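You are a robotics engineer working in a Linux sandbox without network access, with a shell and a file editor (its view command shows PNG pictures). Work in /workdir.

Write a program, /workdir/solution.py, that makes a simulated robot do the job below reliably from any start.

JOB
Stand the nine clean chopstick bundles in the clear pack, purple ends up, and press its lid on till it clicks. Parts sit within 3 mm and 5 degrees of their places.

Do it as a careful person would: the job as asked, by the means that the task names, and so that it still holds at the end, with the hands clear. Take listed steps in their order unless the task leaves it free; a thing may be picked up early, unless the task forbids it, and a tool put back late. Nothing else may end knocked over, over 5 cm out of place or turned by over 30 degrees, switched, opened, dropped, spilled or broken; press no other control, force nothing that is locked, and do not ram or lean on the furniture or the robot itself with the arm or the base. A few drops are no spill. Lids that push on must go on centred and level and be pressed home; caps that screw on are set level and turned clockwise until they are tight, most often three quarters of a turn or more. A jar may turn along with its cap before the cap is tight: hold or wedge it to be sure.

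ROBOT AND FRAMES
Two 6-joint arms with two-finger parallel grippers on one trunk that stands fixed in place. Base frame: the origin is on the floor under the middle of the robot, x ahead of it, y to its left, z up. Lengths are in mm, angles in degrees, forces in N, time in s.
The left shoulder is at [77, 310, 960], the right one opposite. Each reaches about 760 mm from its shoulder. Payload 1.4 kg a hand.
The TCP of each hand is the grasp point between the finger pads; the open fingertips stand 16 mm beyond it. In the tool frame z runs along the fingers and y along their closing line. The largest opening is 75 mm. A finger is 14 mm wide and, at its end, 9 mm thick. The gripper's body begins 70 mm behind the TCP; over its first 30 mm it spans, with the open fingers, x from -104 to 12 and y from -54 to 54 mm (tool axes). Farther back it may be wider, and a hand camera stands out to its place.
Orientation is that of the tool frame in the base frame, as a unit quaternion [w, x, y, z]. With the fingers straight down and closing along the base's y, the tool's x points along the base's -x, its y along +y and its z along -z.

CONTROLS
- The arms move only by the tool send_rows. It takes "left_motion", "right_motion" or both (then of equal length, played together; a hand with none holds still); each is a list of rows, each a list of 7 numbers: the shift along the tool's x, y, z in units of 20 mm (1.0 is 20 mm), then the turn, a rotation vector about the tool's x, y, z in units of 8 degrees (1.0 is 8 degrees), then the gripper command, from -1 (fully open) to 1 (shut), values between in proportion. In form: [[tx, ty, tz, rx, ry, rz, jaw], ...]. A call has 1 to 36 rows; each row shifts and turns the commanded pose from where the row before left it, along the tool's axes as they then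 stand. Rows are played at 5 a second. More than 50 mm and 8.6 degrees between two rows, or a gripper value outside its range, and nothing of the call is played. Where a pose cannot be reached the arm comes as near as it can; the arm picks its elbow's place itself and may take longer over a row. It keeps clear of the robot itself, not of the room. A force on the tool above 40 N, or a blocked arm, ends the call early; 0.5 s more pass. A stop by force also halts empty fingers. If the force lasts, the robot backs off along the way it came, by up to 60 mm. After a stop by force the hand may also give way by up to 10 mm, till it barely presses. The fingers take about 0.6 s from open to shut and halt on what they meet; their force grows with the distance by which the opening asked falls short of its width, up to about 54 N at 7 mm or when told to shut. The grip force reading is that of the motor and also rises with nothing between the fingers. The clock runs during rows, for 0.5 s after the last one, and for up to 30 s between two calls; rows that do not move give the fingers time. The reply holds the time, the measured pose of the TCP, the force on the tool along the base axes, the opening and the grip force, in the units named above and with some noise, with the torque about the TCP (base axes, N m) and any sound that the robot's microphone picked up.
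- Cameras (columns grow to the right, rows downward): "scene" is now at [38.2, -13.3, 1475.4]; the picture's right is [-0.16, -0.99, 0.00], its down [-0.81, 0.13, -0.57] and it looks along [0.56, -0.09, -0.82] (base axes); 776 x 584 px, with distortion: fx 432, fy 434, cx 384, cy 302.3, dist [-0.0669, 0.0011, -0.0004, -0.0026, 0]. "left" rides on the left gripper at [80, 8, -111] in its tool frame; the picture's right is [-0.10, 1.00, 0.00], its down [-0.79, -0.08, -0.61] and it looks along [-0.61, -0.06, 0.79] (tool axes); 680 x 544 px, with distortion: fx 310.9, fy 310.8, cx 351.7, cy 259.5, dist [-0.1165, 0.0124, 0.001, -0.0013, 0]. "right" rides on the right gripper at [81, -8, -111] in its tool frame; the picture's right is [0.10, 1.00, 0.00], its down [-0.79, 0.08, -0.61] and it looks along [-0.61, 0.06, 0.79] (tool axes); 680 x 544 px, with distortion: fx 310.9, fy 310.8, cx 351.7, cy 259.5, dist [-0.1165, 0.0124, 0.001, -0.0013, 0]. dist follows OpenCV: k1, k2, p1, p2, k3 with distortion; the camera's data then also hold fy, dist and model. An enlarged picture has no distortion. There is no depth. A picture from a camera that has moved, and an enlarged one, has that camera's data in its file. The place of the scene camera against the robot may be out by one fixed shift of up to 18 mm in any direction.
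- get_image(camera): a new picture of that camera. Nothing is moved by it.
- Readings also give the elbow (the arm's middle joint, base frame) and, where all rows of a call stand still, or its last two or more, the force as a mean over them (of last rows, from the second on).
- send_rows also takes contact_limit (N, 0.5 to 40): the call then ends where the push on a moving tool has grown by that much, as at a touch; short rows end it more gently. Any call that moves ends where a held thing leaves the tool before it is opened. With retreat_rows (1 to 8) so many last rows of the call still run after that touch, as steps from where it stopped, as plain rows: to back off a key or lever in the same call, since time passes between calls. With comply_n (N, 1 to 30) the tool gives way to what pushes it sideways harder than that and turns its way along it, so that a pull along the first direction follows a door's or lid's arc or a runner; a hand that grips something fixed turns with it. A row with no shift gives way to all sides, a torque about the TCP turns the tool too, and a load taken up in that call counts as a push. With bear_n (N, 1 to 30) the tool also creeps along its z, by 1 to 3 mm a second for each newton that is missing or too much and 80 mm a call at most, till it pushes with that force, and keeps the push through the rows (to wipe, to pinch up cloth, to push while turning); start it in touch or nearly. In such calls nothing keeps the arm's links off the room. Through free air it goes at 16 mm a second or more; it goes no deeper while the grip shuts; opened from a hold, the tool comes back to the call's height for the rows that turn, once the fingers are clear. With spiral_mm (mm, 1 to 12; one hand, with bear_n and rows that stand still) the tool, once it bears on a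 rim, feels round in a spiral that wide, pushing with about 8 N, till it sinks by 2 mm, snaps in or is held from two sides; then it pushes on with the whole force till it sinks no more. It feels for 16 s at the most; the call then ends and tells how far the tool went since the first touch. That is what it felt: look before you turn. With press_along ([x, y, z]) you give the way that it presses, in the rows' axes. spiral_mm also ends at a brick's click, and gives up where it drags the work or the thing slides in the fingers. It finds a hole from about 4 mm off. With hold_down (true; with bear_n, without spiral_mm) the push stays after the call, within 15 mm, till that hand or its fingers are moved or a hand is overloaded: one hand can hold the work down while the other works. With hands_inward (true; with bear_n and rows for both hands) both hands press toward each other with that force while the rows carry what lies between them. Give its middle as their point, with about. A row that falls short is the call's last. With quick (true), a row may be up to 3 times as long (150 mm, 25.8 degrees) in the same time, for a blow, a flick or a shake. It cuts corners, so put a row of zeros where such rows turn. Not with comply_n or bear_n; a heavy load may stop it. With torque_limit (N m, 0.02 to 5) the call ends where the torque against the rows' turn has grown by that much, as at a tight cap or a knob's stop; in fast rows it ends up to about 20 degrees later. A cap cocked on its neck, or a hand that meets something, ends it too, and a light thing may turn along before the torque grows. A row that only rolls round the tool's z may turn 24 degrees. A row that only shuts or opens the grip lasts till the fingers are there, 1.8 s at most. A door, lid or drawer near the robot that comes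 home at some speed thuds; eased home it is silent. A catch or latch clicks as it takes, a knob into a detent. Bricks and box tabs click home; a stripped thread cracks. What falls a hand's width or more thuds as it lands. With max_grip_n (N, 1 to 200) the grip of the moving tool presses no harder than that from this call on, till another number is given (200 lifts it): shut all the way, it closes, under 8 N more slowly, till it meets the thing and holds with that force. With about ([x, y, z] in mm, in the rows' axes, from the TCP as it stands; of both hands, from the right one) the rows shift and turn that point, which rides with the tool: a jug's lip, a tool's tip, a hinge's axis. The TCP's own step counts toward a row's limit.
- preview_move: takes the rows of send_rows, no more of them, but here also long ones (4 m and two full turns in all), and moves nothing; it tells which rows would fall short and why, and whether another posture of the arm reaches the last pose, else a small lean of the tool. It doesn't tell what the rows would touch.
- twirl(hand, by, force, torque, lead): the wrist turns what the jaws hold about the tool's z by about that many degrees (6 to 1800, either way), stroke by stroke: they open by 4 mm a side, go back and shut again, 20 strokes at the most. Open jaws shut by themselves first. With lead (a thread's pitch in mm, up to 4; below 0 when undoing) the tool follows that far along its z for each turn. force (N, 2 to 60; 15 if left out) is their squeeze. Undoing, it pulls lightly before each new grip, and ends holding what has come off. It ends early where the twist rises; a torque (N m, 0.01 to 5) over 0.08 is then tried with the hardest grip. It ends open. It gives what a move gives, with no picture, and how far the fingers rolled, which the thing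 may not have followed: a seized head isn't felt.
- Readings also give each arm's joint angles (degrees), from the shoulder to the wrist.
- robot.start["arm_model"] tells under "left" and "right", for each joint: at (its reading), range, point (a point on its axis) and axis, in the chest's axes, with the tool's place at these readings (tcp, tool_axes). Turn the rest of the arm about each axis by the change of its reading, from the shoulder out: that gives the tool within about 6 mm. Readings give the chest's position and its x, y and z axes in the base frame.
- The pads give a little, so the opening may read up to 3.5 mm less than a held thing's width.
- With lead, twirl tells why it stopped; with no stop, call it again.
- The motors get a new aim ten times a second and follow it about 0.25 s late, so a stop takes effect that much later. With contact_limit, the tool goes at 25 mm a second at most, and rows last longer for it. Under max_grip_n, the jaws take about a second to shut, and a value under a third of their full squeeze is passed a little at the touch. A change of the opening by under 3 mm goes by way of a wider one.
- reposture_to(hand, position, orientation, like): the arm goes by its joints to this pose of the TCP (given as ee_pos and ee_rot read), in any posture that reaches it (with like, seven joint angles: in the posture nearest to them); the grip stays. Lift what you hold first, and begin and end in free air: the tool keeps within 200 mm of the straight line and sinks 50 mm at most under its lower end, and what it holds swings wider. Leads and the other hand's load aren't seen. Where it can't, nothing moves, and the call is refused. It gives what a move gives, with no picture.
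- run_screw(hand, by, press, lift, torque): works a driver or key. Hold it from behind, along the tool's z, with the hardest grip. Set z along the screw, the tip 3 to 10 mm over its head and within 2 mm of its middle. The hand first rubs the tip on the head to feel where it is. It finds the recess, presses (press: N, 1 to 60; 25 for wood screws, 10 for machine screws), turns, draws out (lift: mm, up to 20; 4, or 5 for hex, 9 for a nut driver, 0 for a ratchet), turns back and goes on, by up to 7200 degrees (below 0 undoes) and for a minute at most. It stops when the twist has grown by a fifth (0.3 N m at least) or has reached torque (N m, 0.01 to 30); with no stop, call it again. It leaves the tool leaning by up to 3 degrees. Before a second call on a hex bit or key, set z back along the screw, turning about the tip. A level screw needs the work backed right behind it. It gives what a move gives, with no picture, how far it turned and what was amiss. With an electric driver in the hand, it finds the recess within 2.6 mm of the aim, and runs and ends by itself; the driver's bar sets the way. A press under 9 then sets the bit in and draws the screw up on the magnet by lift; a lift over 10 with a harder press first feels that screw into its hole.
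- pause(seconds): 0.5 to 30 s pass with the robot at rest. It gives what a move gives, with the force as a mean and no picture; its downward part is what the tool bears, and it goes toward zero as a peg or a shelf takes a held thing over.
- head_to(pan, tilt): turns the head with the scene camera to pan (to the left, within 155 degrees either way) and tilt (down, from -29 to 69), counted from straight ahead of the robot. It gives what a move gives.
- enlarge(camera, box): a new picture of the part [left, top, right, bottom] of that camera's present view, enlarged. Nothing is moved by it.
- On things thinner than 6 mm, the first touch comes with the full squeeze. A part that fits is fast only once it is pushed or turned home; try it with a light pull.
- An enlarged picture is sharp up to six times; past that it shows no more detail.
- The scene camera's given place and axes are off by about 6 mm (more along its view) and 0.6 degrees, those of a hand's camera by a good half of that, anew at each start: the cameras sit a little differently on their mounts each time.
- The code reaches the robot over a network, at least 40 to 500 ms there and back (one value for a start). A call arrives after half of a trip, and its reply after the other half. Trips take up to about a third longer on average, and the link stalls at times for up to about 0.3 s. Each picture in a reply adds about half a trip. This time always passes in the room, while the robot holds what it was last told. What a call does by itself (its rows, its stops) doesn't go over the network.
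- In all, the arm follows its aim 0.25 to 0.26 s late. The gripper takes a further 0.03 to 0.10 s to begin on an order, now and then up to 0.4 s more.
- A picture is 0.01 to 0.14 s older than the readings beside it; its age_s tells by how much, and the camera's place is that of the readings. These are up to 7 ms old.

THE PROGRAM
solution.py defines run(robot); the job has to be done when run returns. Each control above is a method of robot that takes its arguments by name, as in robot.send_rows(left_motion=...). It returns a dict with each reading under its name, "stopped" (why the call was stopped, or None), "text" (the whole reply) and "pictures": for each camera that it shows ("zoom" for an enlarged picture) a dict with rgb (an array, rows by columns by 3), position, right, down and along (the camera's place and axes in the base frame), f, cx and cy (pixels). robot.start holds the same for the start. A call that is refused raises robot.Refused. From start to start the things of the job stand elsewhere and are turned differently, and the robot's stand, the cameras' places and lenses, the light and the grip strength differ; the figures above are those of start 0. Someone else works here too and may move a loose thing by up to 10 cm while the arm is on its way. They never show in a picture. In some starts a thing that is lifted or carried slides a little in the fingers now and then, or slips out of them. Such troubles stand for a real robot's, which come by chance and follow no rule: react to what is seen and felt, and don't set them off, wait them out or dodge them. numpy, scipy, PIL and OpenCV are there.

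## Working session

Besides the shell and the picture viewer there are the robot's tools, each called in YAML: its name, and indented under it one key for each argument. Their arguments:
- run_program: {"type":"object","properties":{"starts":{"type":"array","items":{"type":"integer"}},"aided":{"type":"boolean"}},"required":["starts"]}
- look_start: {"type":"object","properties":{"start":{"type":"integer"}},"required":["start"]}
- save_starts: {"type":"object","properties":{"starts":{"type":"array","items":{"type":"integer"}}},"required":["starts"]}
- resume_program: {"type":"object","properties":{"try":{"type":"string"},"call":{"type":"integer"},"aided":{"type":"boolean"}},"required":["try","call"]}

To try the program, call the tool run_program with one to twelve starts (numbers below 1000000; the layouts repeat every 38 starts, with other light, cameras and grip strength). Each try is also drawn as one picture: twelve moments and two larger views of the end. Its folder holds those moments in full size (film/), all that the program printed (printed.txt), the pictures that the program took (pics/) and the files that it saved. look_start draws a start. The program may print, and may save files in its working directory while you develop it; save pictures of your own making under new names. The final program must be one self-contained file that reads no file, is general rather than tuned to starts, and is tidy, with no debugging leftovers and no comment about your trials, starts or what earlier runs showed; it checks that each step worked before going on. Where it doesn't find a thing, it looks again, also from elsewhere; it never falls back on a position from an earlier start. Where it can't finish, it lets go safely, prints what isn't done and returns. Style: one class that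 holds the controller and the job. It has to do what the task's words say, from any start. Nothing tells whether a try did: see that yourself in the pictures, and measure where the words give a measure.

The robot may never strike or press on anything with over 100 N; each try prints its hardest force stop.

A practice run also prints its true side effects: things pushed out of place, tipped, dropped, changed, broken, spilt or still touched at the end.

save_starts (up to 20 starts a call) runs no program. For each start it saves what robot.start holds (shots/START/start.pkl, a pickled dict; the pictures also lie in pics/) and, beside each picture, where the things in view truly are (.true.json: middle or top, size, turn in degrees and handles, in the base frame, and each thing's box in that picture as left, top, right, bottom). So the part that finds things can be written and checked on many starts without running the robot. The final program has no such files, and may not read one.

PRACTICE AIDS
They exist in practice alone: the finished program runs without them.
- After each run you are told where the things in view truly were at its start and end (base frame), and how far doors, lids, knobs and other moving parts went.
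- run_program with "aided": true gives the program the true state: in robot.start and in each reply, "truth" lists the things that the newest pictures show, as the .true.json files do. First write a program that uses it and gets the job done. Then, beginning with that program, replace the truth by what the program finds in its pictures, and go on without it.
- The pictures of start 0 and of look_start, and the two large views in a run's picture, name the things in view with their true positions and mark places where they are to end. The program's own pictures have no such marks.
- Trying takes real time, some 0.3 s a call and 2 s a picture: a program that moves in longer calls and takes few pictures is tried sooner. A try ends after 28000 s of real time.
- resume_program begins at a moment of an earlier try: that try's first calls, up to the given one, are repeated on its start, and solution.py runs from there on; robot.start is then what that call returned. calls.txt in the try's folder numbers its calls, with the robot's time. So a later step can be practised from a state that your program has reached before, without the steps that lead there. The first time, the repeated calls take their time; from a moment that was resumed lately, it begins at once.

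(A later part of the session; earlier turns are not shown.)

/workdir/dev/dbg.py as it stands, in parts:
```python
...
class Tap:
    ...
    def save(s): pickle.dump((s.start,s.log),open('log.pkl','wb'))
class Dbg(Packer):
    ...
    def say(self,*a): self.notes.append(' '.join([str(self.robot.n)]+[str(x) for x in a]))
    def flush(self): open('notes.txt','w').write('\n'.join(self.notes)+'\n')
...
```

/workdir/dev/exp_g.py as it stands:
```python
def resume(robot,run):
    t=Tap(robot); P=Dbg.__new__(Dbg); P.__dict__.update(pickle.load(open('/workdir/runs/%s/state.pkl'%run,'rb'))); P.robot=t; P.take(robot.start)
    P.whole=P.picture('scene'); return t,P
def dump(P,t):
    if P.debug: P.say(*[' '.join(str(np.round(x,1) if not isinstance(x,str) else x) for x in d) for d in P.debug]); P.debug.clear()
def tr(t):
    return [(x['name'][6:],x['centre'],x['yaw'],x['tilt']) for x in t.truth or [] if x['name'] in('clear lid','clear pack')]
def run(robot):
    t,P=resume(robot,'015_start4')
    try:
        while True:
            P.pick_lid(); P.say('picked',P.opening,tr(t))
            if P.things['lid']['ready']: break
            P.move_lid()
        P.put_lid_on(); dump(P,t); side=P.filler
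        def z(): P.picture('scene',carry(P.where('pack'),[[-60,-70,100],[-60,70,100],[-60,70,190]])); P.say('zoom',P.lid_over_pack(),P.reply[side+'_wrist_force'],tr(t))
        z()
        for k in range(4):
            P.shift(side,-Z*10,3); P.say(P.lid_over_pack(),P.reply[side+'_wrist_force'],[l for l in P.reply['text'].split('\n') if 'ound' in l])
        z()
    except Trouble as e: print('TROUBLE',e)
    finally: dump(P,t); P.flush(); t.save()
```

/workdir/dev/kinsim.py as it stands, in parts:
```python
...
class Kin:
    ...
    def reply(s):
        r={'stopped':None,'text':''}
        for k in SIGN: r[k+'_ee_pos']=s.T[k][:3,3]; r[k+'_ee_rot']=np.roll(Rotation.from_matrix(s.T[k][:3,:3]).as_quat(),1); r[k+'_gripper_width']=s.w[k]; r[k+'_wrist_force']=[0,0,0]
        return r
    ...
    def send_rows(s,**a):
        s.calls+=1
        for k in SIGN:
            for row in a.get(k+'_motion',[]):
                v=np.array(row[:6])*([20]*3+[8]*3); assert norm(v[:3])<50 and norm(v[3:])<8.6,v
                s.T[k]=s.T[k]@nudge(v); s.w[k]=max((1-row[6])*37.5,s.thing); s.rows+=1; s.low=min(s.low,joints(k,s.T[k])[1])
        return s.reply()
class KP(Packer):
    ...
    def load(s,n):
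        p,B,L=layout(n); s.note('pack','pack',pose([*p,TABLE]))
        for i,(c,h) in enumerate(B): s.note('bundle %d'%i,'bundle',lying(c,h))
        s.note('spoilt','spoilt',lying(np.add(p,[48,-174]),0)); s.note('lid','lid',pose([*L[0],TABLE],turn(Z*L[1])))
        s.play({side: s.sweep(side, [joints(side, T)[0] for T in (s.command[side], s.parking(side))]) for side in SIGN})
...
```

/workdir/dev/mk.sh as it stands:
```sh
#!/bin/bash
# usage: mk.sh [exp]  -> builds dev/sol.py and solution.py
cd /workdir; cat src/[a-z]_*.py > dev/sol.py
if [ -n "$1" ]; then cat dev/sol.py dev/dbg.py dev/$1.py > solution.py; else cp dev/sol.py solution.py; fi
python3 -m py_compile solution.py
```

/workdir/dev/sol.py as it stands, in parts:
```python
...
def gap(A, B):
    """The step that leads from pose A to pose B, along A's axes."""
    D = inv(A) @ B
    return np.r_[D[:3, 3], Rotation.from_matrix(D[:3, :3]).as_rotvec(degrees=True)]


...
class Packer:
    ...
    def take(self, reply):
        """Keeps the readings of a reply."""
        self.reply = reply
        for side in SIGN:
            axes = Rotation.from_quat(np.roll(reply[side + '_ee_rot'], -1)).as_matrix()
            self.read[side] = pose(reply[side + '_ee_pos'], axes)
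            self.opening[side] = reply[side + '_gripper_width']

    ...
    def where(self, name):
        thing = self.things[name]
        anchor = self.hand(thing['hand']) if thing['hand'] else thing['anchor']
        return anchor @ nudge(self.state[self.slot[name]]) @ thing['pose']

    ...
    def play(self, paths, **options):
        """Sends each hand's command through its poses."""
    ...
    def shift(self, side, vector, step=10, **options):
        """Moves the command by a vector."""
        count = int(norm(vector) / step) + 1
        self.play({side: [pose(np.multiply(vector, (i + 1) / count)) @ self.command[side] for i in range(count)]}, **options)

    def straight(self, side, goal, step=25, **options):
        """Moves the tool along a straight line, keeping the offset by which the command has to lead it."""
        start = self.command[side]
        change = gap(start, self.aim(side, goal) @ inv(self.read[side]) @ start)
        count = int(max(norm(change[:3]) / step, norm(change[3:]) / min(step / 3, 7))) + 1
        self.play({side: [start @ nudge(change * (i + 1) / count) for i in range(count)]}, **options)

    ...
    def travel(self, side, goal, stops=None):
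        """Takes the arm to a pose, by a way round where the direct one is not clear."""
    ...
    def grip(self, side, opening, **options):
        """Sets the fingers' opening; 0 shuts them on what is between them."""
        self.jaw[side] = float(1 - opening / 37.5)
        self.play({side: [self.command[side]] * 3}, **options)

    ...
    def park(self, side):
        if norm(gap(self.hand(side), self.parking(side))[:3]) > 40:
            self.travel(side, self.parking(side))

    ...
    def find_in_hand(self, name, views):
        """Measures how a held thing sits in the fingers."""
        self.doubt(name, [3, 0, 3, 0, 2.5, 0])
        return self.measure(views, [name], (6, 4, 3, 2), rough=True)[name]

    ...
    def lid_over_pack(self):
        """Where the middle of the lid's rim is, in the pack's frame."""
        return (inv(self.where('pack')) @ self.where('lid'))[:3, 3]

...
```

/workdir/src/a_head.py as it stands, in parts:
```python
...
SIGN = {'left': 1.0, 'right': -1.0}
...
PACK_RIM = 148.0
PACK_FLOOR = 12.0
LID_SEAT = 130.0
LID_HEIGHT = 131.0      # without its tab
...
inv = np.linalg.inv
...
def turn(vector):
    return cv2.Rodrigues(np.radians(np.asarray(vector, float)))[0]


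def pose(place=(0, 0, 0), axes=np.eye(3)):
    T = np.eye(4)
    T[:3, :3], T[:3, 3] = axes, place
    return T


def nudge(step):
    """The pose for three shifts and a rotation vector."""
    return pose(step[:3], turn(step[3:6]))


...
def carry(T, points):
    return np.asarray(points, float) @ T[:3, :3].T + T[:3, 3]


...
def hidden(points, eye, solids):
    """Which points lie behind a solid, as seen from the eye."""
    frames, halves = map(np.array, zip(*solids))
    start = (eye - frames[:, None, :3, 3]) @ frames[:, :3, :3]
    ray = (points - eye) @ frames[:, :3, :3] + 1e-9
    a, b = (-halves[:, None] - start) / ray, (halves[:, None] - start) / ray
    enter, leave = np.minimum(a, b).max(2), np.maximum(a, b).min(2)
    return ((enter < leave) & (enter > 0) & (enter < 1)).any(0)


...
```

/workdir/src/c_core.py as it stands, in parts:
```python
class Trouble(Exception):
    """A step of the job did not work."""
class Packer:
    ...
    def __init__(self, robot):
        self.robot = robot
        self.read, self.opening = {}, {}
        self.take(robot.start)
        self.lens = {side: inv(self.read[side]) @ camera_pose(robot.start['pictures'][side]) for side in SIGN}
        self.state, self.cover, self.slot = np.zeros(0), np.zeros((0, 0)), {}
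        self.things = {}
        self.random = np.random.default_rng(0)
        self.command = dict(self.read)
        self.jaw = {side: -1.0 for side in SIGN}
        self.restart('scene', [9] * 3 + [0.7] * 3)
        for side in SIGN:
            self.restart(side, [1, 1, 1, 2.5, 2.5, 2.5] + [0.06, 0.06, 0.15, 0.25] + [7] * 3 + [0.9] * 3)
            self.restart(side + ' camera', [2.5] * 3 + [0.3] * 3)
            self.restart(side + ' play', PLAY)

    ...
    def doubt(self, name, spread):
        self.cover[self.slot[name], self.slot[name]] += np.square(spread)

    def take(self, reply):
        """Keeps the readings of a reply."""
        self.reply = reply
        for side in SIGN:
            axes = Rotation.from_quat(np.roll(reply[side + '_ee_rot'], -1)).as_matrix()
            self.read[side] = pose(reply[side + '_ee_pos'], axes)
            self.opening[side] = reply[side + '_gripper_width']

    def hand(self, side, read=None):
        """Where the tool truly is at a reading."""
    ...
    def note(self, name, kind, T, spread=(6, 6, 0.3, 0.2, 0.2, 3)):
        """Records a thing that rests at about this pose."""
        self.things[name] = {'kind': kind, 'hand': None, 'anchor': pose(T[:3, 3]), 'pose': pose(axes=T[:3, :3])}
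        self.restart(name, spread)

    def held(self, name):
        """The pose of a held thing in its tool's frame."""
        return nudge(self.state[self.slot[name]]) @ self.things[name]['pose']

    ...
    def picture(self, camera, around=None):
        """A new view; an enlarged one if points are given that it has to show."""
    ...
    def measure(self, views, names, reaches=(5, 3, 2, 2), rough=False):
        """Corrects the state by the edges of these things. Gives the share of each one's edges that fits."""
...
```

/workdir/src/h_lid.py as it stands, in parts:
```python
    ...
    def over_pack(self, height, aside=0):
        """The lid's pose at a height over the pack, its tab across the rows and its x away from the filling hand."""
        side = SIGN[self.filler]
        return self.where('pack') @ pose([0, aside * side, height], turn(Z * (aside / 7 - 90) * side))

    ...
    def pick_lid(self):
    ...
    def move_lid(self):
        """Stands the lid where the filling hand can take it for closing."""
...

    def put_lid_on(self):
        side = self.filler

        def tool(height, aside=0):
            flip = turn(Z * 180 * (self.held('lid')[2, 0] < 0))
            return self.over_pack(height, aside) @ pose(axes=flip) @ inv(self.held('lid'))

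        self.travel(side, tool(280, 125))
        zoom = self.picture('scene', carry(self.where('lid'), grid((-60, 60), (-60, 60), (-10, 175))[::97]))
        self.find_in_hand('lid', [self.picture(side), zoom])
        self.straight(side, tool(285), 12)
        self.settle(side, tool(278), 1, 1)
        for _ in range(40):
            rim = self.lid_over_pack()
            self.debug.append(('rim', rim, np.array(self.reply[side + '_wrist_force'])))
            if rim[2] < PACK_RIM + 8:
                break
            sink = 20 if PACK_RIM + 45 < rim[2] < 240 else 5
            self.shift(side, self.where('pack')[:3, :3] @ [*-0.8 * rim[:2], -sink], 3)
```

View /workdir/pics/m.png

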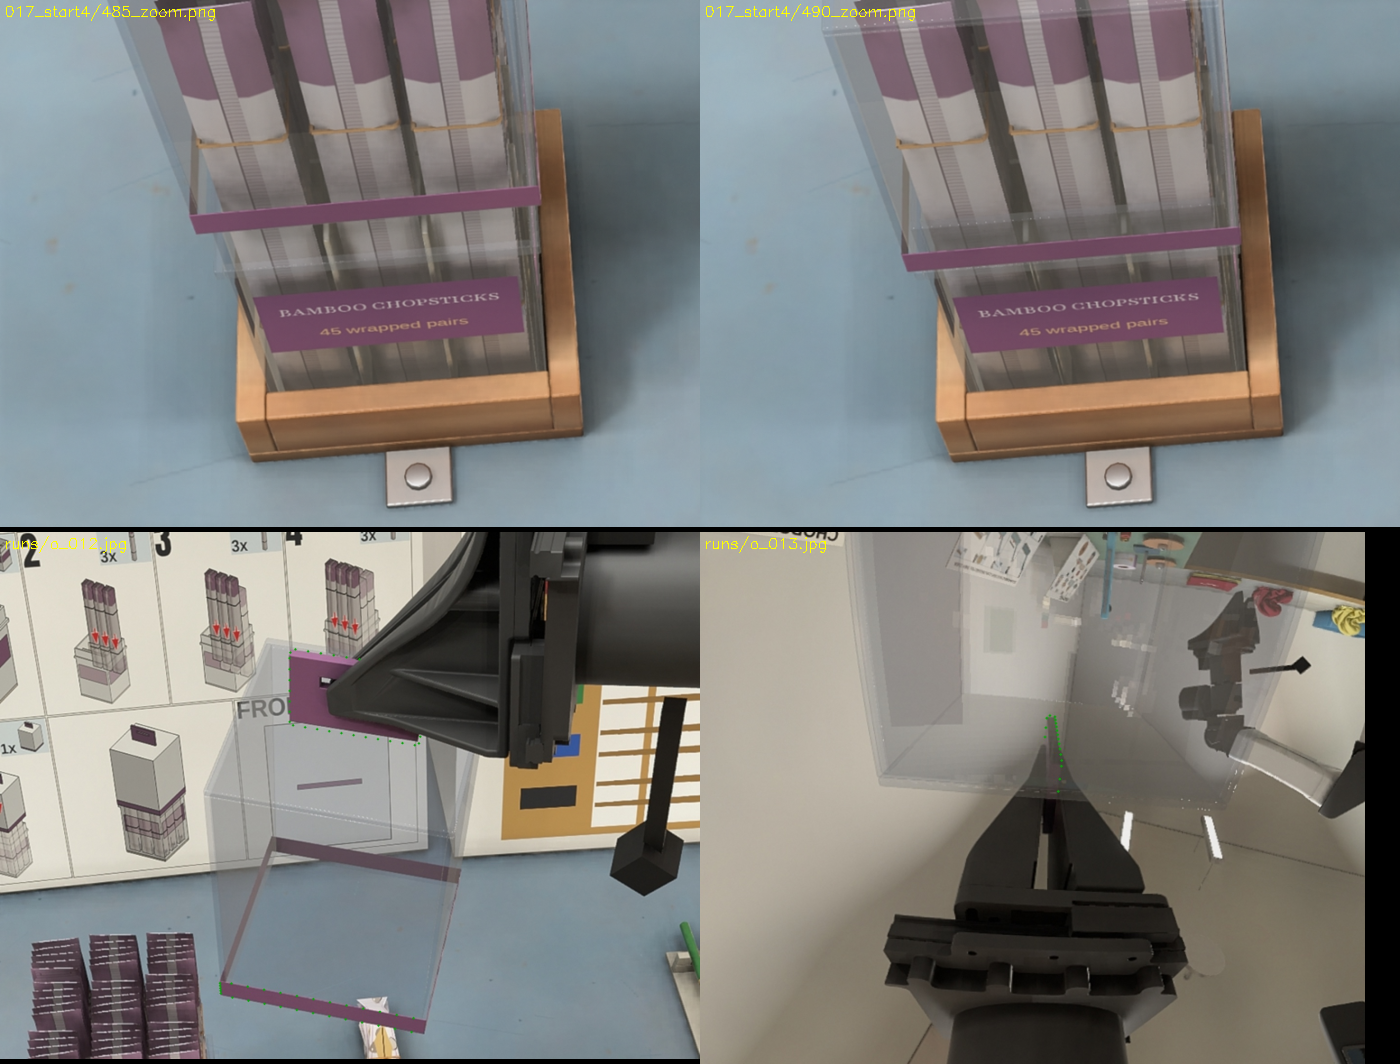

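```bash
cd /workdir; python3 - <<'E'
import pickle,glob
s,log=pickle.load(open('runs/017_start4/log.pkl','rb'))
for n,(name,k,r) in list(enumerate(log,1))[33:37]:
    print(n,name,r['text'][720:].replace('\n',' | '))
print([x for x in log[-1][2]['truth'] if 'lid' in x['name'] or 'pack' in x['name']])
keys=set()
for f in glob.glob('runs/01[0-5]*/log.pkl')[:6]:
    s,log=pickle.load(open(f,'rb'))
    for name,k,r in log:
        for kk in r:
            if kk not in keys: keys.add(kk); print(f,kk,str(r[kk])[:100] if 'ound' in kk or 'hear' in kk else '') if not kk.startswith(('left','right')) else 0
E
```

```text
34 send_rows .1] | chest axes: [[1.0, 0.0, 0.0], [0.0, 1.0, 0.0], [0.0, 0.0, 1.0]] | head pan, tilt: [-5.1, 58.1]
35 send_rows ] | chest axes: [[1.0, 0.0, 0.0], [0.0, 1.0, 0.0], [0.0, 0.0, 1.0]] | head pan, tilt: [-5.1, 58.1]
36 send_rows est axes: [[1.0, 0.0, 0.0], [0.0, 1.0, 0.0], [0.0, 0.0, 1.0]] | head pan, tilt: [-5.1, 58.1]
37 send_rows 60.1] | chest axes: [[1.0, 0.0, 0.0001], [0.0, 1.0, 0.0001], [-0.0001, -0.0001, 1.0]] | head pan, tilt: [-5.1, 58.1]
[{'name': 'clear lid', 'centre': [436.0, 51.0, 950.0], 'size': [104.0, 104.0, 165.0], 'yaw': 91.0, 'tilt': 0, 'foot_top_z': [867.0, 1033.0]}, {'name': 'clear pack', 'centre': [435.0, 51.0, 818.0], 'size': [103.0, 103.0, 140.0], 'yaw': -90.0, 'tilt': 0, 'foot_top_z': [748.0, 888.0]}]
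runs/015_start0/log.pkl stopped 
runs/015_start0/log.pkl text 
runs/015_start0/log.pkl time 
runs/015_start0/log.pkl chest position 
runs/015_start0/log.pkl chest axes 
runs/015_start0/log.pkl head pan, tilt 
runs/015_start0/log.pkl truth 
runs/015_start0/log.pkl pictures 
runs/015_start0/log.pkl taken 
runs/015_start0/log.pkl 4.80 times; it has an f, cx and cy of its own 
runs/015_start0/log.pkl 3.37 times; it has an f, cx and cy of its own 
runs/015_start0/log.pkl 3.83 times; it has an f, cx and cy of its own 
runs/015_start0/log.pkl 3.66 times; it has an f, cx and cy of its own 
runs/015_start0/log.pkl 4.45 times; it has an f, cx and cy of its own 
runs/015_start0/log.pkl 5.89 times; it has an f, cx and cy of its own 
runs/015_start0/log.pkl 5.32 times; it has an f, cx and cy of its own 
runs/015_start0/log.pkl 3.87 times; it has an f, cx and cy of its own 
runs/015_start0/log.pkl 5.98 times; it has an f, cx and cy of its own 
runs/015_start0/log.pkl heard thud
runs/015_start0/log.pkl stopped in row 12 (right hand) 
runs/015_start0/log.pkl 3.39 times; it has an f, cx and cy of its own 
runs/015_start0/log.pkl 3.84 times; it has an f, cx and cy of its own 
runs/015_start0/log.pkl 3.68 times; it has an f, cx and cy of its own 
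runs/015_start0/log.pkl 4.47 times; it has an f, cx and cy of its own 
runs/015_start0/log.pkl 4.66 times; it has an f, cx and cy of its own 
runs/015_start0/log.pkl 3.91 times; it has an f, cx and cy of its own 
runs/015_start0/log.pkl 5.95 times; it has an f, cx and cy of its own 
runs/015_start0/log.pkl 5.96 times; it has an f, cx and cy of its own 
runs/015_start0/log.pkl 4.61 times; it has an f, cx and cy of its own 
runs/015_start0/log.pkl 5.94 times; it has an f, cx and cy of its own 
runs/015_start0/log.pkl 5.88 times; it has an f, cx and cy of its own 
runs/015_start0/log.pkl 5.36 times; it has an f, cx and cy of its own 
runs/015_start0/log.pkl 4.01 times; it has an f, cx and cy of its own 
runs/015_start0/log.pkl 5.99 times; it has an f, cx and cy of its own 
runs/015_start0/log.pkl 5.80 times; it has an f, cx and cy of its own 
runs/015_start0/log.pkl 3.98 times; it has an f, cx and cy of its own 
runs/015_start0/log.pkl 4.00 times; it has an f, cx and cy of its own 
runs/015_start0/log.pkl 5.92 times; it has an f, cx and cy of its own 
runs/015_start0/log.pkl 5.05 times; it has an f, cx and cy of its own 
runs/015_start0/log.pkl 4.03 times; it has an f, cx and cy of its own 
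runs/015_start0/log.pkl 4.04 times; it has an f, cx and cy of its own 
runs/015_start0/log.pkl 4.37 times; it has an f, cx and cy of its own 
runs/015_start0/log.pkl 4.12 times; it has an f, cx and cy of its own 
runs/015_start0/log.pkl 4.33 times; it has an f, cx and cy of its own 
runs/015_start0/log.pkl 4.13 times; it has an f, cx and cy of its own 
runs/015_start0/log.pkl 3.40 times; it has an f, cx and cy of its own 
runs/015_start0/log.pkl 5.76 times; it has an f, cx and cy of its own 
runs/015_start0/log.pkl 4.08 times; it has an f, cx and cy of its own 
runs/013_start23/log.pkl 5.47 times; it has an f, cx and cy of its own 
runs/013_start23/log.pkl 3.90 times; it has an f, cx and cy of its own 
runs/013_start23/log.pkl 4.25 times; it has an f, cx and cy of its own 
runs/013_start23/log.pkl 5.09 times; it has an f, cx and cy of its own 
runs/013_start21/log.pkl 4.82 times; it has an f, cx and cy of its own 
runs/013_start21/log.pkl 3.33 times; it has an f, cx and cy of its own 
runs/013_start21/log.pkl 3.74 times; it has an f, cx and cy of its own 
runs/013_start30/log.pkl 4.76 times; it has an f, cx and cy of its own 
runs/013_start30/log.pkl 3.28 times; it has an f, cx and cy of its own 
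runs/013_start30/log.pkl 3.67 times; it has an f, cx and cy of its own 
runs/013_start30/log.pkl 3.71 times; it has an f, cx and cy of its own 
runs/013_start30/log.pkl 4.44 times; it has an f, cx and cy of its own 
runs/013_start33/log.pkl 4.81 times; it has an f, cx and cy of its own 
runs/013_start33/log.pkl 3.20 times; it has an f, cx and cy of its own 
runs/013_start33/log.pkl 3.59 times; it has an f, cx and cy of its own 
runs/013_start33/log.pkl 3.95 times; it has an f, cx and cy of its own 
runs/013_start33/log.pkl 4.38 times; it has an f, cx and cy of its own 
runs/013_start34/log.pkl 4.79 times; it has an f, cx and cy of its own 
runs/013_start34/log.pkl 3.24 times; it has an f, cx and cy of its own 
runs/013_start34/log.pkl 3.69 times; it has an f, cx and cy of its own 
runs/013_start34/log.pkl 3.54 times; it has an f, cx and cy of its own 
runs/013_start34/log.pkl 4.32 times; it has an f, cx and cy of its own 
```

```bash
cd /workdir; python3 - <<'E'
import re
s=open('dev/exp_g.py').read()
a=s.index("        for k in range(4):"); b=s.index("    except Trouble")
s=s[:a]+'''        P.shift(side,-Z*28,3); z()
        for f in (4,8,12,16,20,25,30):
            down=(P.read[side][:3,:3].T@-Z).tolist()
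            P.take(t.send_rows(**{side+'_motion':[[0]*6+[1]]*12},bear_n=f,press_along=down))
            P.say(f,P.lid_over_pack(),gap(P.where('pack'),P.where('lid'))[3:],P.reply[side+'_wrist_force'],P.reply[side+'_wrist_torque'],P.reply.get('heard'),P.reply['text'].split('\\n')[:2],P.reply['text'].split('\\n')[-2:])
            z()
            if P.reply.get('heard'): break
'''+s[b:]
s=s.replace("(x['name'][6:],x['centre'],x['yaw'],x['tilt'])","(x['name'][6:],x['centre'],x['yaw'],x['tilt'],x['foot_top_z'])")
open('dev/exp_g.py','w').write(s)
E
dev/mk.sh exp_g
```

```text
(no output)
```

resume_program:
  try: "015_start4"
  call: 401
  aided: true

```text
start 4: the program ran to its end; ended at 930 s after 43 calls; force stops 0; side effects: shop lid is still touched; picture: runs/018_start4/film.png
truly, at the start (base frame, mm): chopstick bundle middle [491.0, 170.0, 752.0], turned -87.0 degrees; chopstick bundle middle [548.0, 223.0, 752.0], turned -88.0 degrees; chopstick bundle middle [485.0, 283.0, 752.0], turned -90.0 degrees; chopstick bundle middle [504.0, 340.0, 752.0], turned -89.0 degrees; chopstick bundle middle [453.0, 398.0, 752.0], turned -89.0 degrees; chopstick bundle middle [505.0, -73.0, 752.0], turned -87.0 degrees; chopstick bundle middle [490.0, -178.0, 752.0], turned -89.0 degrees; chopstick bundle middle [576.0, -232.0, 752.0], turned -89.0 degrees; chopstick bundle middle [502.0, -319.0, 752.0], turned -74.0 degrees; clear lid middle [666.0, 59.0, 822.0], turned 16.0 degrees; yellow chopstick rest middle [370.0, -405.0, 748.0], turned 5.0 degrees; blue chopstick rest middle [370.0, -475.0, 748.0], turned -6.0 degrees; scrap tray middle [385.0, 645.0, 752.0], turned -90.0 degrees; thumb nut middle [510.0, 525.0, 747.0], turned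 -90.0 degrees; red chopstick middle [550.0, -417.0, 758.0], turned 0.0 degrees; black chopstick middle [550.0, -445.0, 758.0], turned 0.0 degrees
truly, at the end (base frame, mm): chopstick bundle middle [467.0, 20.0, 872.0], turned -90.0 degrees; chopstick bundle middle [436.0, 50.0, 872.0], turned -90.0 degrees; chopstick bundle middle [405.0, 83.0, 872.0], turned -90.0 degrees; chopstick bundle middle [405.0, 20.0, 872.0], turned -90.0 degrees; chopstick bundle middle [468.0, 83.0, 872.0], turned 90.0 degrees; chopstick bundle middle [437.0, 81.0, 872.0], turned -90.0 degrees; chopstick bundle middle [438.0, 21.0, 872.0], turned -90.0 degrees; chopstick bundle middle [407.0, 50.0, 872.0], turned -90.0 degrees; clear lid middle [436.0, 50.0, 949.0], turned 91.0 degrees; clear pack middle [436.0, 51.0, 818.0], turned -90.0 degrees; spoilt bundle middle [483.0, -124.0, 752.0], turned -89.0 degrees; scrap tray middle [385.0, 645.0, 752.0], turned -90.0 degrees; thumb nut middle [510.0, 525.0, 747.0], turned -90.0 degrees; thumb nut middle [510.0, 575.0, 747.0], turned -90.0 degrees; element cover middle [470.0, 700.0, 747.0], turned -90.0 degrees; cover clip middle [570.0, 525.0, 749.0], turned -90.0 degrees
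```

```bash
cd /workdir; tail -n +5 runs/018_start4/notes.txt | cut -c1-700 | grep -v ' rim '
```

```text
33 zoom [ -0.8   0.1 154. ] [-0.2, 0.4, 1.2] [('lid', [435.0, 51.0, 977.0], 90.0, 1, [893.0, 1060.0]), ('pack', [436.0, 51.0, 818.0], -90.0, 0, [748.0, 888.0])]
35 zoom [  1.2   0.5 127.6] [0.5, 0.5, 0.5] [('lid', [436.0, 51.0, 950.0], 91.0, 0, [867.0, 1033.0]), ('pack', [436.0, 51.0, 818.0], -90.0, 0, [748.0, 888.0])]
36 4 [  1.3   1.8 126.9] [ 0.1 -1.3 91. ] [-0.8, -2.8, 4.3] [-0.47, 0.13, -0.04] None ['time: 918.5', 'left_ee_pos: [255.0, 472.5, 1027.8]'] ['chest axes: [[1.0, 0.0, 0.0001], [0.0, 1.0, 0.0001], [-0.0001, -0.0001, 1.0]]', 'head pan, tilt: [-5.1, 58.1]']
37 zoom [  1.3   1.8 126.9] [-0.8, -2.8, 4.3] [('lid', [436.0, 50.0, 950.0], 91.0, 1, [867.0, 1033.0]), ('pack', [436.0, 51.0, 818.0], -90.0, 0, [748.0, 888.0])]
38 8 [  2.6   3.3 125.6] [ 0.6 -2.4 91.1] [-1.1, -3.5, 7.7] [-0.78, 0.32, -0.09] None ['time: 922.2', 'left_ee_pos: [255.0, 472.5, 1027.8]'] ['chest axes: [[1.0, 0.0, 0.0001], [0.0, 1.0, 0.0001], [-0.0001, -0.0001, 1.0]]', 'head pan, tilt: [-5.1, 58.1]']
39 zoom [  2.6   3.3 125.6] [-1.1, -3.5, 7.7] [('lid', [436.0, 49.0, 950.0], 91.0, 2, [866.0, 1034.0]), ('pack', [436.0, 51.0, 818.0], -90.0, 0, [748.0, 888.0])]
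40 12 [  5.2   7.3 124.9] [ 1.  -4.1 91.4] [-2.7, -4.7, 10.6] [-0.95, 0.54, -0.23] None ['time: 925.7', 'left_ee_pos: [255.0, 472.6, 1027.8]'] ['chest axes: [[1.0, 0.0, 0.0002], [0.0, 1.0, 0.0001], [-0.0002, -0.0001, 1.0]]', 'head pan, tilt: [-5.1, 58.1]']
41 zoom [  5.2   7.3 124.9] [-2.7, -4.7, 10.6] [('lid', [436.0, 49.0, 950.0], 91.0, 1, [866.0, 1034.0]), ('pack', [436.0, 51.0, 818.0], -90.0, 0, [748.0, 888.0])]
42 16 [  8.3  13.1 123.2] [ 1.  -6.2 91.9] [-4.8, -3.7, 13.2] [-0.95, 0.74, -0.6] snap ['time: 929.3', 'left_ee_pos: [255.0, 472.6, 1027.8]'] ['head pan, tilt: [-5.1, 58.1]', 'heard: snap']
43 zoom [  8.3  13.1 123.2] [-4.8, -3.7, 13.2] [('lid', [436.0, 50.0, 949.0], 91.0, 0, [866.0, 1032.0]), ('pack', [436.0, 51.0, 818.0], -90.0, 0, [748.0, 888.0])]
```

```bash
cd /workdir; python3 - <<'E'
s=open('src/h_lid.py').read()
a=s.index("    def put_lid_on(self):")
s=s[:a]+'''    def lid_view(self, top):
        """A close view of the lid, from its rim up to a height."""
        return self.picture('scene', carry(self.where('lid'), list(itertools.product((-62, 62), (-62, 62), (-12, top)))))

    def lid_tool(self, height, aside=0):
        """The filling hand's pose when its lid is at a place over the pack."""
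        flip = turn(Z * 180 * (self.held('lid')[2, 0] < 0))
        return self.over_pack(height, aside) @ pose(axes=flip) @ inv(self.held('lid'))

    def sink_lid(self, height, offset):
        """Lowers the lid's rim to a height, upright and over a place. Tells whether nothing stopped it."""
        side, lowest, idle = self.filler, np.inf, 0
        while idle < 20:
            rim = self.lid_over_pack()[2]
            self.debug.append(('rim', self.lid_over_pack(), gap(self.hand(side), self.lid_tool(rim))[3:], idle))
            if rim < height:
                return True
            if rim < lowest - 3:
                lowest, idle = rim, 0
            sink = 20 if PACK_RIM + 45 < rim < 240 and not idle else 5
            lid, aimed = self.where('lid'), pose([*offset, 0]) @ self.lid_tool(rim) @ self.held('lid')
            goal = pose(Z * -sink) @ lid @ nudge(gap(lid, aimed) * ([0.8] * 3 + [0.4] * 3))
            self.straight(side, goal @ inv(self.held('lid')), 3)
            idle += sink
        return False

    def put_lid_on(self):
        """Slides the held lid over the bundles and onto the pack's neck."""
        side = self.filler
        self.travel(side, self.lid_tool(285, 125))
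        for offset in [(0, 0), (0, 0), (2, 0), (-2, 0), (0, 2), (0, -2), (3, 3), (-3, -3), (3, -3), (-3, 3)]:
            if self.lid_over_pack()[2] > 200:
                self.straight(side, self.lid_tool(285, 125), 12)
                if self.find_in_hand('lid', [self.picture(side), self.lid_view(175)]).get('near rim', 0) < 0.5:
                    raise Trouble('the lid is not seen in the hand')
                self.straight(side, self.lid_tool(285), 12)
                if not self.sink_lid(PACK_RIM + 16, offset):
                    self.straight(side, pose(Z * 15) @ self.lid_tool(295), 8)
                    continue
            self.doubt('lid', [1.5, 0.5, 1.5, 0.5, 1.5, 0.5])
            self.measure([self.lid_view(175)], ['lid'])
            self.sink_lid(LID_SEAT + 4, offset)
            if self.lid_over_pack()[2] < PACK_RIM - 10:
                return
            self.shift(side, Z * (45 + PACK_RIM - self.lid_over_pack()[2]), 6)
        raise Trouble('the lid does not go onto the pack')

    def press_lid(self):
        """Presses the lid down, level and step by step harder, till it clicks; then eases off and lets go."""
        side = self.filler
        way, level, idle = [self.command[side]], self.hand(side), self.reply[side + '_wrist_force'][2]
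        self.heard, clicked = '', False
        while not clicked and len(way) < 18 and self.reply[side + '_wrist_force'][2] - idle < 28:
            clicked = 'snap' in self.heard or 'click' in self.heard
            level[2, 3] = self.hand(side)[2, 3] - 8
            self.straight(side, level, 4)
            way.append(self.command[side])
            self.debug.append(('press', gap(level, self.hand(side)), np.array(self.reply[side + '_wrist_force']), self.heard))
        self.closed = 'snap' in self.heard or 'click' in self.heard
        self.play({side: way[::-1]})
        self.grip(side, 34)
        self.note('lid', 'lid', self.over_pack(LID_SEAT), (0.7, 0.7, 3, 1, 1, 1))
        self.straight(side, pose(Z * 50) @ self.hand(side) @ pose(Z * -20))
        self.park(side)
        shares = self.measure([self.lid_view(175)], ['lid'])['lid']
        self.debug.append(('seat', gap(self.over_pack(LID_SEAT), self.where('lid'))))
        self.closed &= shares.get('near rim', 0) > 0.5 and self.lid_over_pack()[2] < LID_SEAT + 4
        if not self.closed:
            raise Trouble('the lid is not home')

    def close(self):
        """Takes the next step with the lid."""
        if not any(map(self.held_by, SIGN)):
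            self.pick_lid()
        elif self.things['lid']['ready']:
            self.put_lid_on()
            self.press_lid()
        else:
            self.move_lid()
'''
open('src/h_lid.py','w').write(s)
s=open('src/a_head.py').read()
s=s.replace("LID_SEAT = 130.0","LID_SEAT = 126.0").replace("(enter > 0) & (enter < 1))","(enter > 0) & (enter < 0.985))")
open('src/a_head.py','w').write(s)
s=open('src/c_core.py').read()
s=s.replace("        self.read, self.opening = {}, {}\n","        self.read, self.opening, self.heard, self.closed = {}, {}, '', False\n")
s=s.replace("        self.reply = reply\n","        self.reply = reply\n        self.heard += str(reply.get('heard') or '')\n")
open('src/c_core.py','w').write(s)
s=open('dev/exp_g.py').read()
s=s.replace("P.robot=t; P.take","P.robot=t; P.heard=''; P.closed=False; P.take")
a=s.index("def run(robot)")
s=s[:a]+'''def run(robot):
    t,P=resume(robot,'015_start4')
    try:
        P.pick_lid(); P.say('picked',P.opening,tr(t))
        P.put_lid_on(); dump(P,t); side=P.filler
        def z(): P.lid_view(100); P.say('zoom',P.lid_over_pack(),P.reply[side+'_wrist_force'],tr(t))
        for off in [(2,0),(-2,0),(0,2),(0,-2),(4,0),(-4,0),(0,4),(0,-4),(0,0)]:
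            P.shift(side, Z * (45 + PACK_RIM - P.lid_over_pack()[2]), 6)
            P.doubt('lid', [1.5, 0.5, 1.5, 0.5, 1.5, 0.5])
            P.measure([P.lid_view(175)], ['lid']); P.say('up',P.lid_over_pack(),tr(t))
            P.say(off,P.sink_lid(LID_SEAT+4,off)); P.debug[:]=P.debug[-5:]; dump(P,t); z()
        P.press_lid()
    except Trouble as e: print('TROUBLE',e)
    finally: dump(P,t); P.flush(); t.save()
'''
s=s.replace("P.say(*[' '.join(str(np.round(x,1) if not isinstance(x,str) else x) for x in d) for d in P.debug])","P.say(*['\\n    '+' '.join(str(np.round(x,1) if not isinstance(x,str) else x) for x in d) for d in P.debug])")
s=s.replace("x['name'] in('clear lid','clear pack')","x['name'] in('clear lid',)")
open('dev/exp_g.py','w').write(s)
E
dev/mk.sh exp_g
```

```text
(no output)
```

resume_program:
  try: "015_start4"
  call: 401
  aided: true

```text
start 4: the program ran to its end; ended at 1121 s after 164 calls; force stops 0; side effects: shop lid is still touched; picture: runs/019_start4/film.png
truly, at the start (base frame, mm): chopstick bundle middle [491.0, 170.0, 752.0], turned -87.0 degrees; chopstick bundle middle [548.0, 223.0, 752.0], turned -88.0 degrees; chopstick bundle middle [485.0, 283.0, 752.0], turned -90.0 degrees; chopstick bundle middle [504.0, 340.0, 752.0], turned -89.0 degrees; chopstick bundle middle [453.0, 398.0, 752.0], turned -89.0 degrees; chopstick bundle middle [505.0, -73.0, 752.0], turned -87.0 degrees; chopstick bundle middle [490.0, -178.0, 752.0], turned -89.0 degrees; chopstick bundle middle [576.0, -232.0, 752.0], turned -89.0 degrees; chopstick bundle middle [502.0, -319.0, 752.0], turned -74.0 degrees; clear lid middle [666.0, 59.0, 822.0], turned 16.0 degrees; yellow chopstick rest middle [370.0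, -405.0, 748.0], turned 5.0 degrees; blue chopstick rest middle [370.0, -475.0, 748.0], turned -6.0 degrees; scrap tray middle [385.0, 645.0, 752.0], turned -90.0 degrees; thumb nut middle [510.0, 525.0, 747.0], turned -90.0 degrees; red chopstick middle [550.0, -417.0, 758.0], turned 0.0 degrees; black chopstick middle [550.0, -445.0, 758.0], turned 0.0 degrees
truly, at the end (base frame, mm): chopstick bundle middle [469.0, 51.0, 872.0], turned -90.0 degrees; chopstick bundle middle [467.0, 20.0, 872.0], turned -90.0 degrees; chopstick bundle middle [435.0, 50.0, 872.0], turned -90.0 degrees; chopstick bundle middle [404.0, 83.0, 872.0], turned -90.0 degrees; chopstick bundle middle [405.0, 20.0, 872.0], turned -90.0 degrees; chopstick bundle middle [467.0, 83.0, 872.0], turned 90.0 degrees; chopstick bundle middle [437.0, 81.0, 872.0], turned -90.0 degrees; chopstick bundle middle [437.0, 21.0, 872.0], turned -90.0 degrees; chopstick bundle middle [406.0, 50.0, 872.0], turned -90.0 degrees; clear lid middle [434.0, 50.0, 1132.0], turned 90.0 degrees; scrap tray middle [385.0, 645.0, 752.0], turned -90.0 degrees; thumb nut middle [510.0, 525.0, 747.0], turned -90.0 degrees; clear pack middle [436.0, 50.0, 818.0], turned -90.0 degrees; thumb nut middle [510.0, 575.0, 747.0], turned -90.0 degrees; element cover middle [470.0, 700.0, 747.0], turned -90.0 degrees; cover clip middle [570.0, 525.0, 749.0], turned -90.0 degrees
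TROUBLE the lid does not go onto the pack
```

```bash
cd /workdir; cat runs/019_start4/notes.txt | cut -c1-200
```

```text
3 measure ['right'] lid fa9 ne9 ta5 moved [-0.4  2.   0.   0.  -0.   0.5]
5 measure ['right'] lid ta6 moved [-0.4  0.6  0.   0.   0.   0.4]
10 picked {'left': 54.7, 'right': 3.1} [('lid', [662.0, 59.0, 836.0], 37.0, 3, [750.0, 921.0])]
14 measure ['right', 'scene'] lid ne9 ta4 moved [ 3.4 -1.   1.1 -0.3  0.1  0. ]
28 measure ['right', 'scene'] lid ne9 ta4 moved [ 1.9  0.4 -1.6  0.1  0.   0. ]
44 measure ['right', 'scene'] lid ne9 ta4 moved [ 0.2  0.3 -0.3  0.1  0.   0. ]
59 measure ['right', 'scene'] lid ne9 ta4 moved [-0.1  0.1  0.2  0.   0.   0. ]
74 measure ['right', 'scene'] lid ne9 ta4 moved [-0.2  0.2 -0.1  0.   0.   0. ]
90 measure ['right', 'scene'] lid ne9 ta6 moved [ 0.   0.2  0.2  0.  -0.   0. ]
105 measure ['right', 'scene'] lid ne9 ta4 moved [ 0.1  0.1 -0.3  0.   0.   0. ]
120 measure ['right', 'scene'] lid ne9 ta4 moved [-0.8 -0.1  0.8 -0.  -0.   0. ]
135 measure ['right', 'scene'] lid ne9 ta4 moved [ 0.7  0.1 -0.5  0.   0.   0. ]
151 measure ['right', 'scene'] lid ne9 ta6 moved [ 0.   0.1 -0.1  0.  -0.   0. ]
164 
    rim [ -6.4  -4.2 284.7] [-0.  -0.3 -0.2] 0 
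    rim [ -2.8  -1.  281.4] [ 0.1 -0.2 -0.1] 5 
    rim [  1.3   0.9 279.4] [0.  0.  0.2] 5 
    rim [  0.6   0.8 272.1] [ 0.1 -0.2 -0.1] 10 
    rim [  0.7   1.  264.7] [ 0.1 -0.2 -0.3] 5 
    rim [  2.   -0.2 256.3] [-0.1 -0.3 -0.4] 5 
    rim [ -1.   -0.3 249.1] [ 0.1 -0.3 -0.7] 5 
    rim [ -0.7  -0.2 244.2] [ 0.1 -0.3 -0.4] 5 
    rim [  0.1   0.5 238.4] [ 0.1 -0.  -0.2] 5 
    rim [  3.1  -2.3 288. ] [-1.   0.2  0.8] 0 
    rim [  1.9  -0.6 287.3] [-0.6  0.2  0.8] 5 
    rim [ -0.1  -0.3 281.9] [-0.4  0.1  0.1] 10 
    rim [  0.    0.3 275.8] [-0.3 -0.   0.2] 5 
    rim [ -0.    1.6 273.8] [0.1 0.3 0.3] 5 
    rim [ -1.6   0.  265.9] [ 0.1 -0.1 -0.3] 10 
    rim [ -1.1   0.7 260.5] [ 0.2 -0.1 -0.2] 5 
    rim [  0.1  -0.5 256.8] [ 0.2 -0.  -0.3] 5 
    rim [ -0.3  -0.6 247.5] [ 0.1 -0.2 -0.3] 5 
    rim [ -0.5   0.2 241.6] [ 0.2 -0.2 -0.5] 5 
    rim [ -1.4   0.2 236.8] [ 0.3 -0.2 -0.6] 5 
    rim [  3.   -2.4 285.9] [-1.4  0.3  0.5] 0 
    rim [  1.2  -0.7 284.8] [-0.6  0.2  0.2] 5 
    rim [  3.2  -0.6 279. ] [-0.4 -0.2  0.3] 10 
    rim [  2.2   1.  273.4] [-0.1  0.1 -0. ] 5 
    rim [  1.8   0.5 267.1] [ 0.1 -0.  -0.2] 5 
    rim [  2.6   0.8 263.1] [ 0.3 -0.2  0.1] 5 
    rim [  0.2  -1.5 254.7] [ 0.2 -0.6 -0.7] 5 
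    rim [  2.1   0.8 249.1] [ 0.1 -0.  -0.5] 5 
    rim [  1.8   0.5 244.5] [ 0.3 -0.2 -0.4] 5 
    rim [  3.3   0.1 236.1] [ 0.1 -0.2 -0.1] 5 
    rim [  1.6  -4.4 288.5] [-1.2 -0.1  0.5] 0 
    rim [ -1.1  -0.1 285.6] [-0.6  0.2  0.3] 5 
    rim [ -2.2  -0.2 280. ] [-0.4 -0.1 -0. ] 10 
    rim [ -1.4  -0.4 277.4] [-0.1 -0.2  0.4] 5 
    rim [ -0.1   1.5 271.6] [-0.1  0.1  0.3] 10 
    rim [ -2.2  -0.8 262.2] [-0.2 -0.3 -0.5] 5 
    rim [ -2.5   0.6 256.6] [-0.1 -0.3 -0.5] 5 
    rim [ -1.6   1.2 248.1] [-0.1 -0.  -0.5] 5 
    rim [ -2.5   0.  244.2] [ 0.3 -0.3 -0.4] 5 
    rim [ -3.7  -0.1 237.3] [ 0.3 -0.1 -0.4] 5 
    rim [  0.6  -3.3 289.3] [-1.1 -0.   0.7] 0 
    rim [ -1.6   2.2 284.5] [-0.3  0.1  0.1] 5 
    rim [  1.4   2.9 283.4] [-0.4  0.3  0.7] 5 
    rim [  0.4   2.2 277.2] [-0.3  0.1  0.3] 10 
    rim [ -0.3   2.3 273.8] [-0.3 -0.  -0. ] 5 
    rim [  0.3   0.7 265.6] [ 0.1 -0.2  0.1] 5 
    rim [  0.7   2.1 260.9] [ 0.  -0.1  0. ] 5 
    rim [  0.2   1.5 254.6] [ 0.1 -0.1 -0.2] 5 
    rim [ -0.1   2.5 248.3] [ 0.1 -0.1 -0.2] 5 
    rim [ -0.    1.9 242. ] [ 0.2 -0.2 -0.4] 5 
    rim [ -1.5   1.6 234.2] [ 0.2 -0.4 -0.5] 5 
    rim [  0.3  -2.8 288.7] [-1.  -0.   0.8] 0 
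    rim [  0.9   0.  287.8] [-0.6  0.5  1. ] 5 
    rim [ -2.   -1.4 281.1] [0.1 0.1 0.1] 10 
    rim [ -1.3  -2.6 278.6] [-0.1 -0.1 -0. ] 5 
    rim [ -0.   -1.6 275.1] [-0.1 -0.   0. ] 10 
    rim [ -0.   -1.8 267.3] [ 0.  -0.2 -0.3] 5 
    rim [  0.9  -1.2 259.6] [-0.  -0.1 -0.2] 5 
    rim [  0.2  -2.1 251.1] [ 0.1 -0.2 -0.4] 5 
    rim [  0.3  -2.  246.1] [ 0.1 -0.2 -0.6] 5 
    rim [  1.   -1.2 237.7] [ 0.3 -0.  -0.3] 5 
    rim [  1.3  -3.3 287.5] [-1.3  0.1  0.4] 0 
    rim [  2.8   1.4 284.3] [-0.5 -0.1  0.1] 5 
    rim [  6.1   3.2 284.3] [-0.6  0.4  0.7] 5 
    rim [  3.6   3.3 274.9] [-0.1 -0.   0.3] 10 
    rim [  2.4   3.3 270.3] [ 0.  -0.2 -0. ] 5 
    rim [  3.    3.1 263.8] [ 0.  -0.1 -0.1] 5 
    rim [  3.4   2.6 258.8] [-0.1 -0.3 -0.3] 5 
    rim [  2.9   3.6 252. ] [-0.  -0.3 -0.3] 5 
    rim [  3.7   4.4 243.1] [-0.1 -0.  -0.4] 5 
    rim [  2.1   2.9 238.2] [-0.1 -0.1 -0.5] 5 
    rim [  1.6  -1.7 286.6] [-1.1  0.1  0.6] 0 
    rim [  0.6  -1.7 283.9] [-0.8  0.1  0.6] 5 
    rim [ -3.7  -3.4 274.4] [-0.2 -0.3 -0.4] 10 
    rim [ -3.3  -2.8 268.2] [-0.1 -0.3 -0.5] 5 
    rim [ -3.   -2.3 261.4] [-0.2 -0.2 -0.2] 5 
    rim [ -4.2  -3.5 256.2] [-0.2 -0.3 -0.4] 5 
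    rim [ -2.7  -2.7 254.2] [0.1 0.1 0.1] 5 
    rim [ -2.4  -2.2 248.2] [0.2 0.1 0.2] 10 
    rim [ -3.2  -2.9 242.5] [ 0.4 -0.1 -0. ] 5 
    rim [ -3.2  -2.8 237.5] [0.3 0.1 0.3] 5 
    rim [  1.   -2.7 288.9] [-1.3  0.1  0.4] 0 
    rim [  0.7  -2.1 285.4] [-0.7  0.1  0.1] 5 
    rim [  3.9  -0.8 284.2] [-0.4  0.6  0.6] 5 
    rim [  3.6  -3.  279.1] [-0.2 -0.1  0.5] 10 
    rim [  2.   -3.1 272.4] [ 0.  -0.2 -0. ] 5 
    rim [  2.1  -3.5 266.1] [ 0.  -0.2 -0.3] 5 
    rim [  4.1  -2.7 262.9] [0.2 0.1 0.2] 5 
    rim [  2.9  -2.6 255.2] [ 0.3 -0.  -0.1] 5 
    rim [  3.6  -3.4 248.4] [ 0.3 -0.1 -0.3] 5 
    rim [  2.2  -3.1 240.4] [ 0.2 -0.2 -0.6] 5 
    rim [  3.3  -3.4 236.4] [ 0.3 -0.2 -0.3] 5 
    rim [  2.2  -1.1 288.6] [-1.2  0.3  0.7] 0 
    rim [ -2.3   1.8 286. ] [-0.6  0.2  0.6] 5 
    rim [ -3.4   2.1 282. ] [-0.3  0.1  0.2] 10 
    rim [ -3.    3.1 278. ] [-0.2  0.1  0.3] 5 
    rim [ -3.7   3.3 272.4] [-0.3  0.1 -0. ] 5 
    rim [ -3.5   2.6 266.6] [-0.3 -0.1 -0.2] 5 
    rim [ -2.8   3.6 262.3] [0.2 0.2 0.1] 5 
    rim [ -2.8   3.9 256.4] [0.1 0.1 0. ] 5 
    rim [ -2.8   2.8 251.2] [ 0.1 -0.1  0. ] 5 
    rim [ -3.4   2.5 245.4] [ 0.2 -0.2 -0.1] 5 
    rim [ -3.    2.2 239.8] [ 0.3 -0.2 -0.2] 5
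```

```bash
cd /workdir; python3 - <<'E'
s=open('src/h_lid.py').read()
s=s.replace('''        while idle < 20:
            rim = self.lid_over_pack()[2]
''','''        while True:
            rim = self.lid_over_pack()[2]
''').replace('''            if rim < height:
                return True
            if rim < lowest - 3:
                lowest, idle = rim, 0
''','''            if rim < lowest - 3:
                lowest, idle = rim, 0
            if rim < height or idle >= 20:
                return rim < height
''').replace('''            idle += sink
        return False
''','''            idle += sink
''')
open('src/h_lid.py','w').write(s)
s=open('dev/exp_g.py').read()
s=s.replace("P.put_lid_on(); dump(P,t)","P.put_lid_on(); P.debug[:]=P.debug[-8:]; dump(P,t)").replace("P.debug[-5:]","P.debug[-4:]")
open('dev/exp_g.py','w').write(s)
E
dev/mk.sh exp_g
```

```text
(no output)
```

resume_program:
  try: "015_start4"
  call: 401
  aided: true

```text
start 4: the program ran to its end; ended at 1114 s after 193 calls; force stops 0; side effects: none; picture: runs/020_start4/film.png
truly, at the start (base frame, mm): chopstick bundle middle [491.0, 170.0, 752.0], turned -87.0 degrees; chopstick bundle middle [548.0, 223.0, 752.0], turned -88.0 degrees; chopstick bundle middle [485.0, 283.0, 752.0], turned -90.0 degrees; chopstick bundle middle [504.0, 340.0, 752.0], turned -89.0 degrees; chopstick bundle middle [453.0, 398.0, 752.0], turned -89.0 degrees; chopstick bundle middle [505.0, -73.0, 752.0], turned -87.0 degrees; chopstick bundle middle [490.0, -178.0, 752.0], turned -89.0 degrees; chopstick bundle middle [576.0, -232.0, 752.0], turned -89.0 degrees; chopstick bundle middle [502.0, -319.0, 752.0], turned -74.0 degrees; clear lid middle [666.0, 59.0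, 822.0], turned 16.0 degrees; yellow chopstick rest middle [370.0, -405.0, 748.0], turned 5.0 degrees; blue chopstick rest middle [370.0, -475.0, 748.0], turned -6.0 degrees; scrap tray middle [385.0, 645.0, 752.0], turned -90.0 degrees; thumb nut middle [510.0, 525.0, 747.0], turned -90.0 degrees; red chopstick middle [550.0, -417.0, 758.0], turned 0.0 degrees; black chopstick middle [550.0, -445.0, 758.0], turned 0.0 degrees
truly, at the end (base frame, mm): chopstick bundle middle [467.0, 50.0, 872.0], turned -90.0 degrees; chopstick bundle middle [466.0, 19.0, 872.0], turned -90.0 degrees; chopstick bundle middle [434.0, 49.0, 872.0], turned -90.0 degrees; chopstick bundle middle [404.0, 81.0, 872.0], turned -90.0 degrees; chopstick bundle middle [404.0, 19.0, 872.0], turned -90.0 degrees; chopstick bundle middle [466.0, 81.0, 872.0], turned 90.0 degrees; chopstick bundle middle [436.0, 80.0, 872.0], turned -90.0 degrees; chopstick bundle middle [436.0, 19.0, 872.0], turned -90.0 degrees; chopstick bundle middle [405.0, 49.0, 872.0], turned -90.0 degrees; clear lid middle [441.0, 55.0, 970.0], turned 91.0 degrees; blue chopstick rest middle [370.0, -475.0, 748.0], turned -6.0 degrees; yellow chopstick rest middle [370.0, -405.0, 748.0], turned 5.0 degrees; scrap tray middle [385.0, 645.0, 752.0], turned -90.0 degrees; thumb nut middle [510.0, 525.0, 747.0], turned -90.0 degrees; bamboo case middle [455.0, -715.0, 753.0], turned -90.0 degrees; thumb nut middle [510.0, 575.0, 747.0], turned -90.0 degrees
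TROUBLE the lid is not home
```

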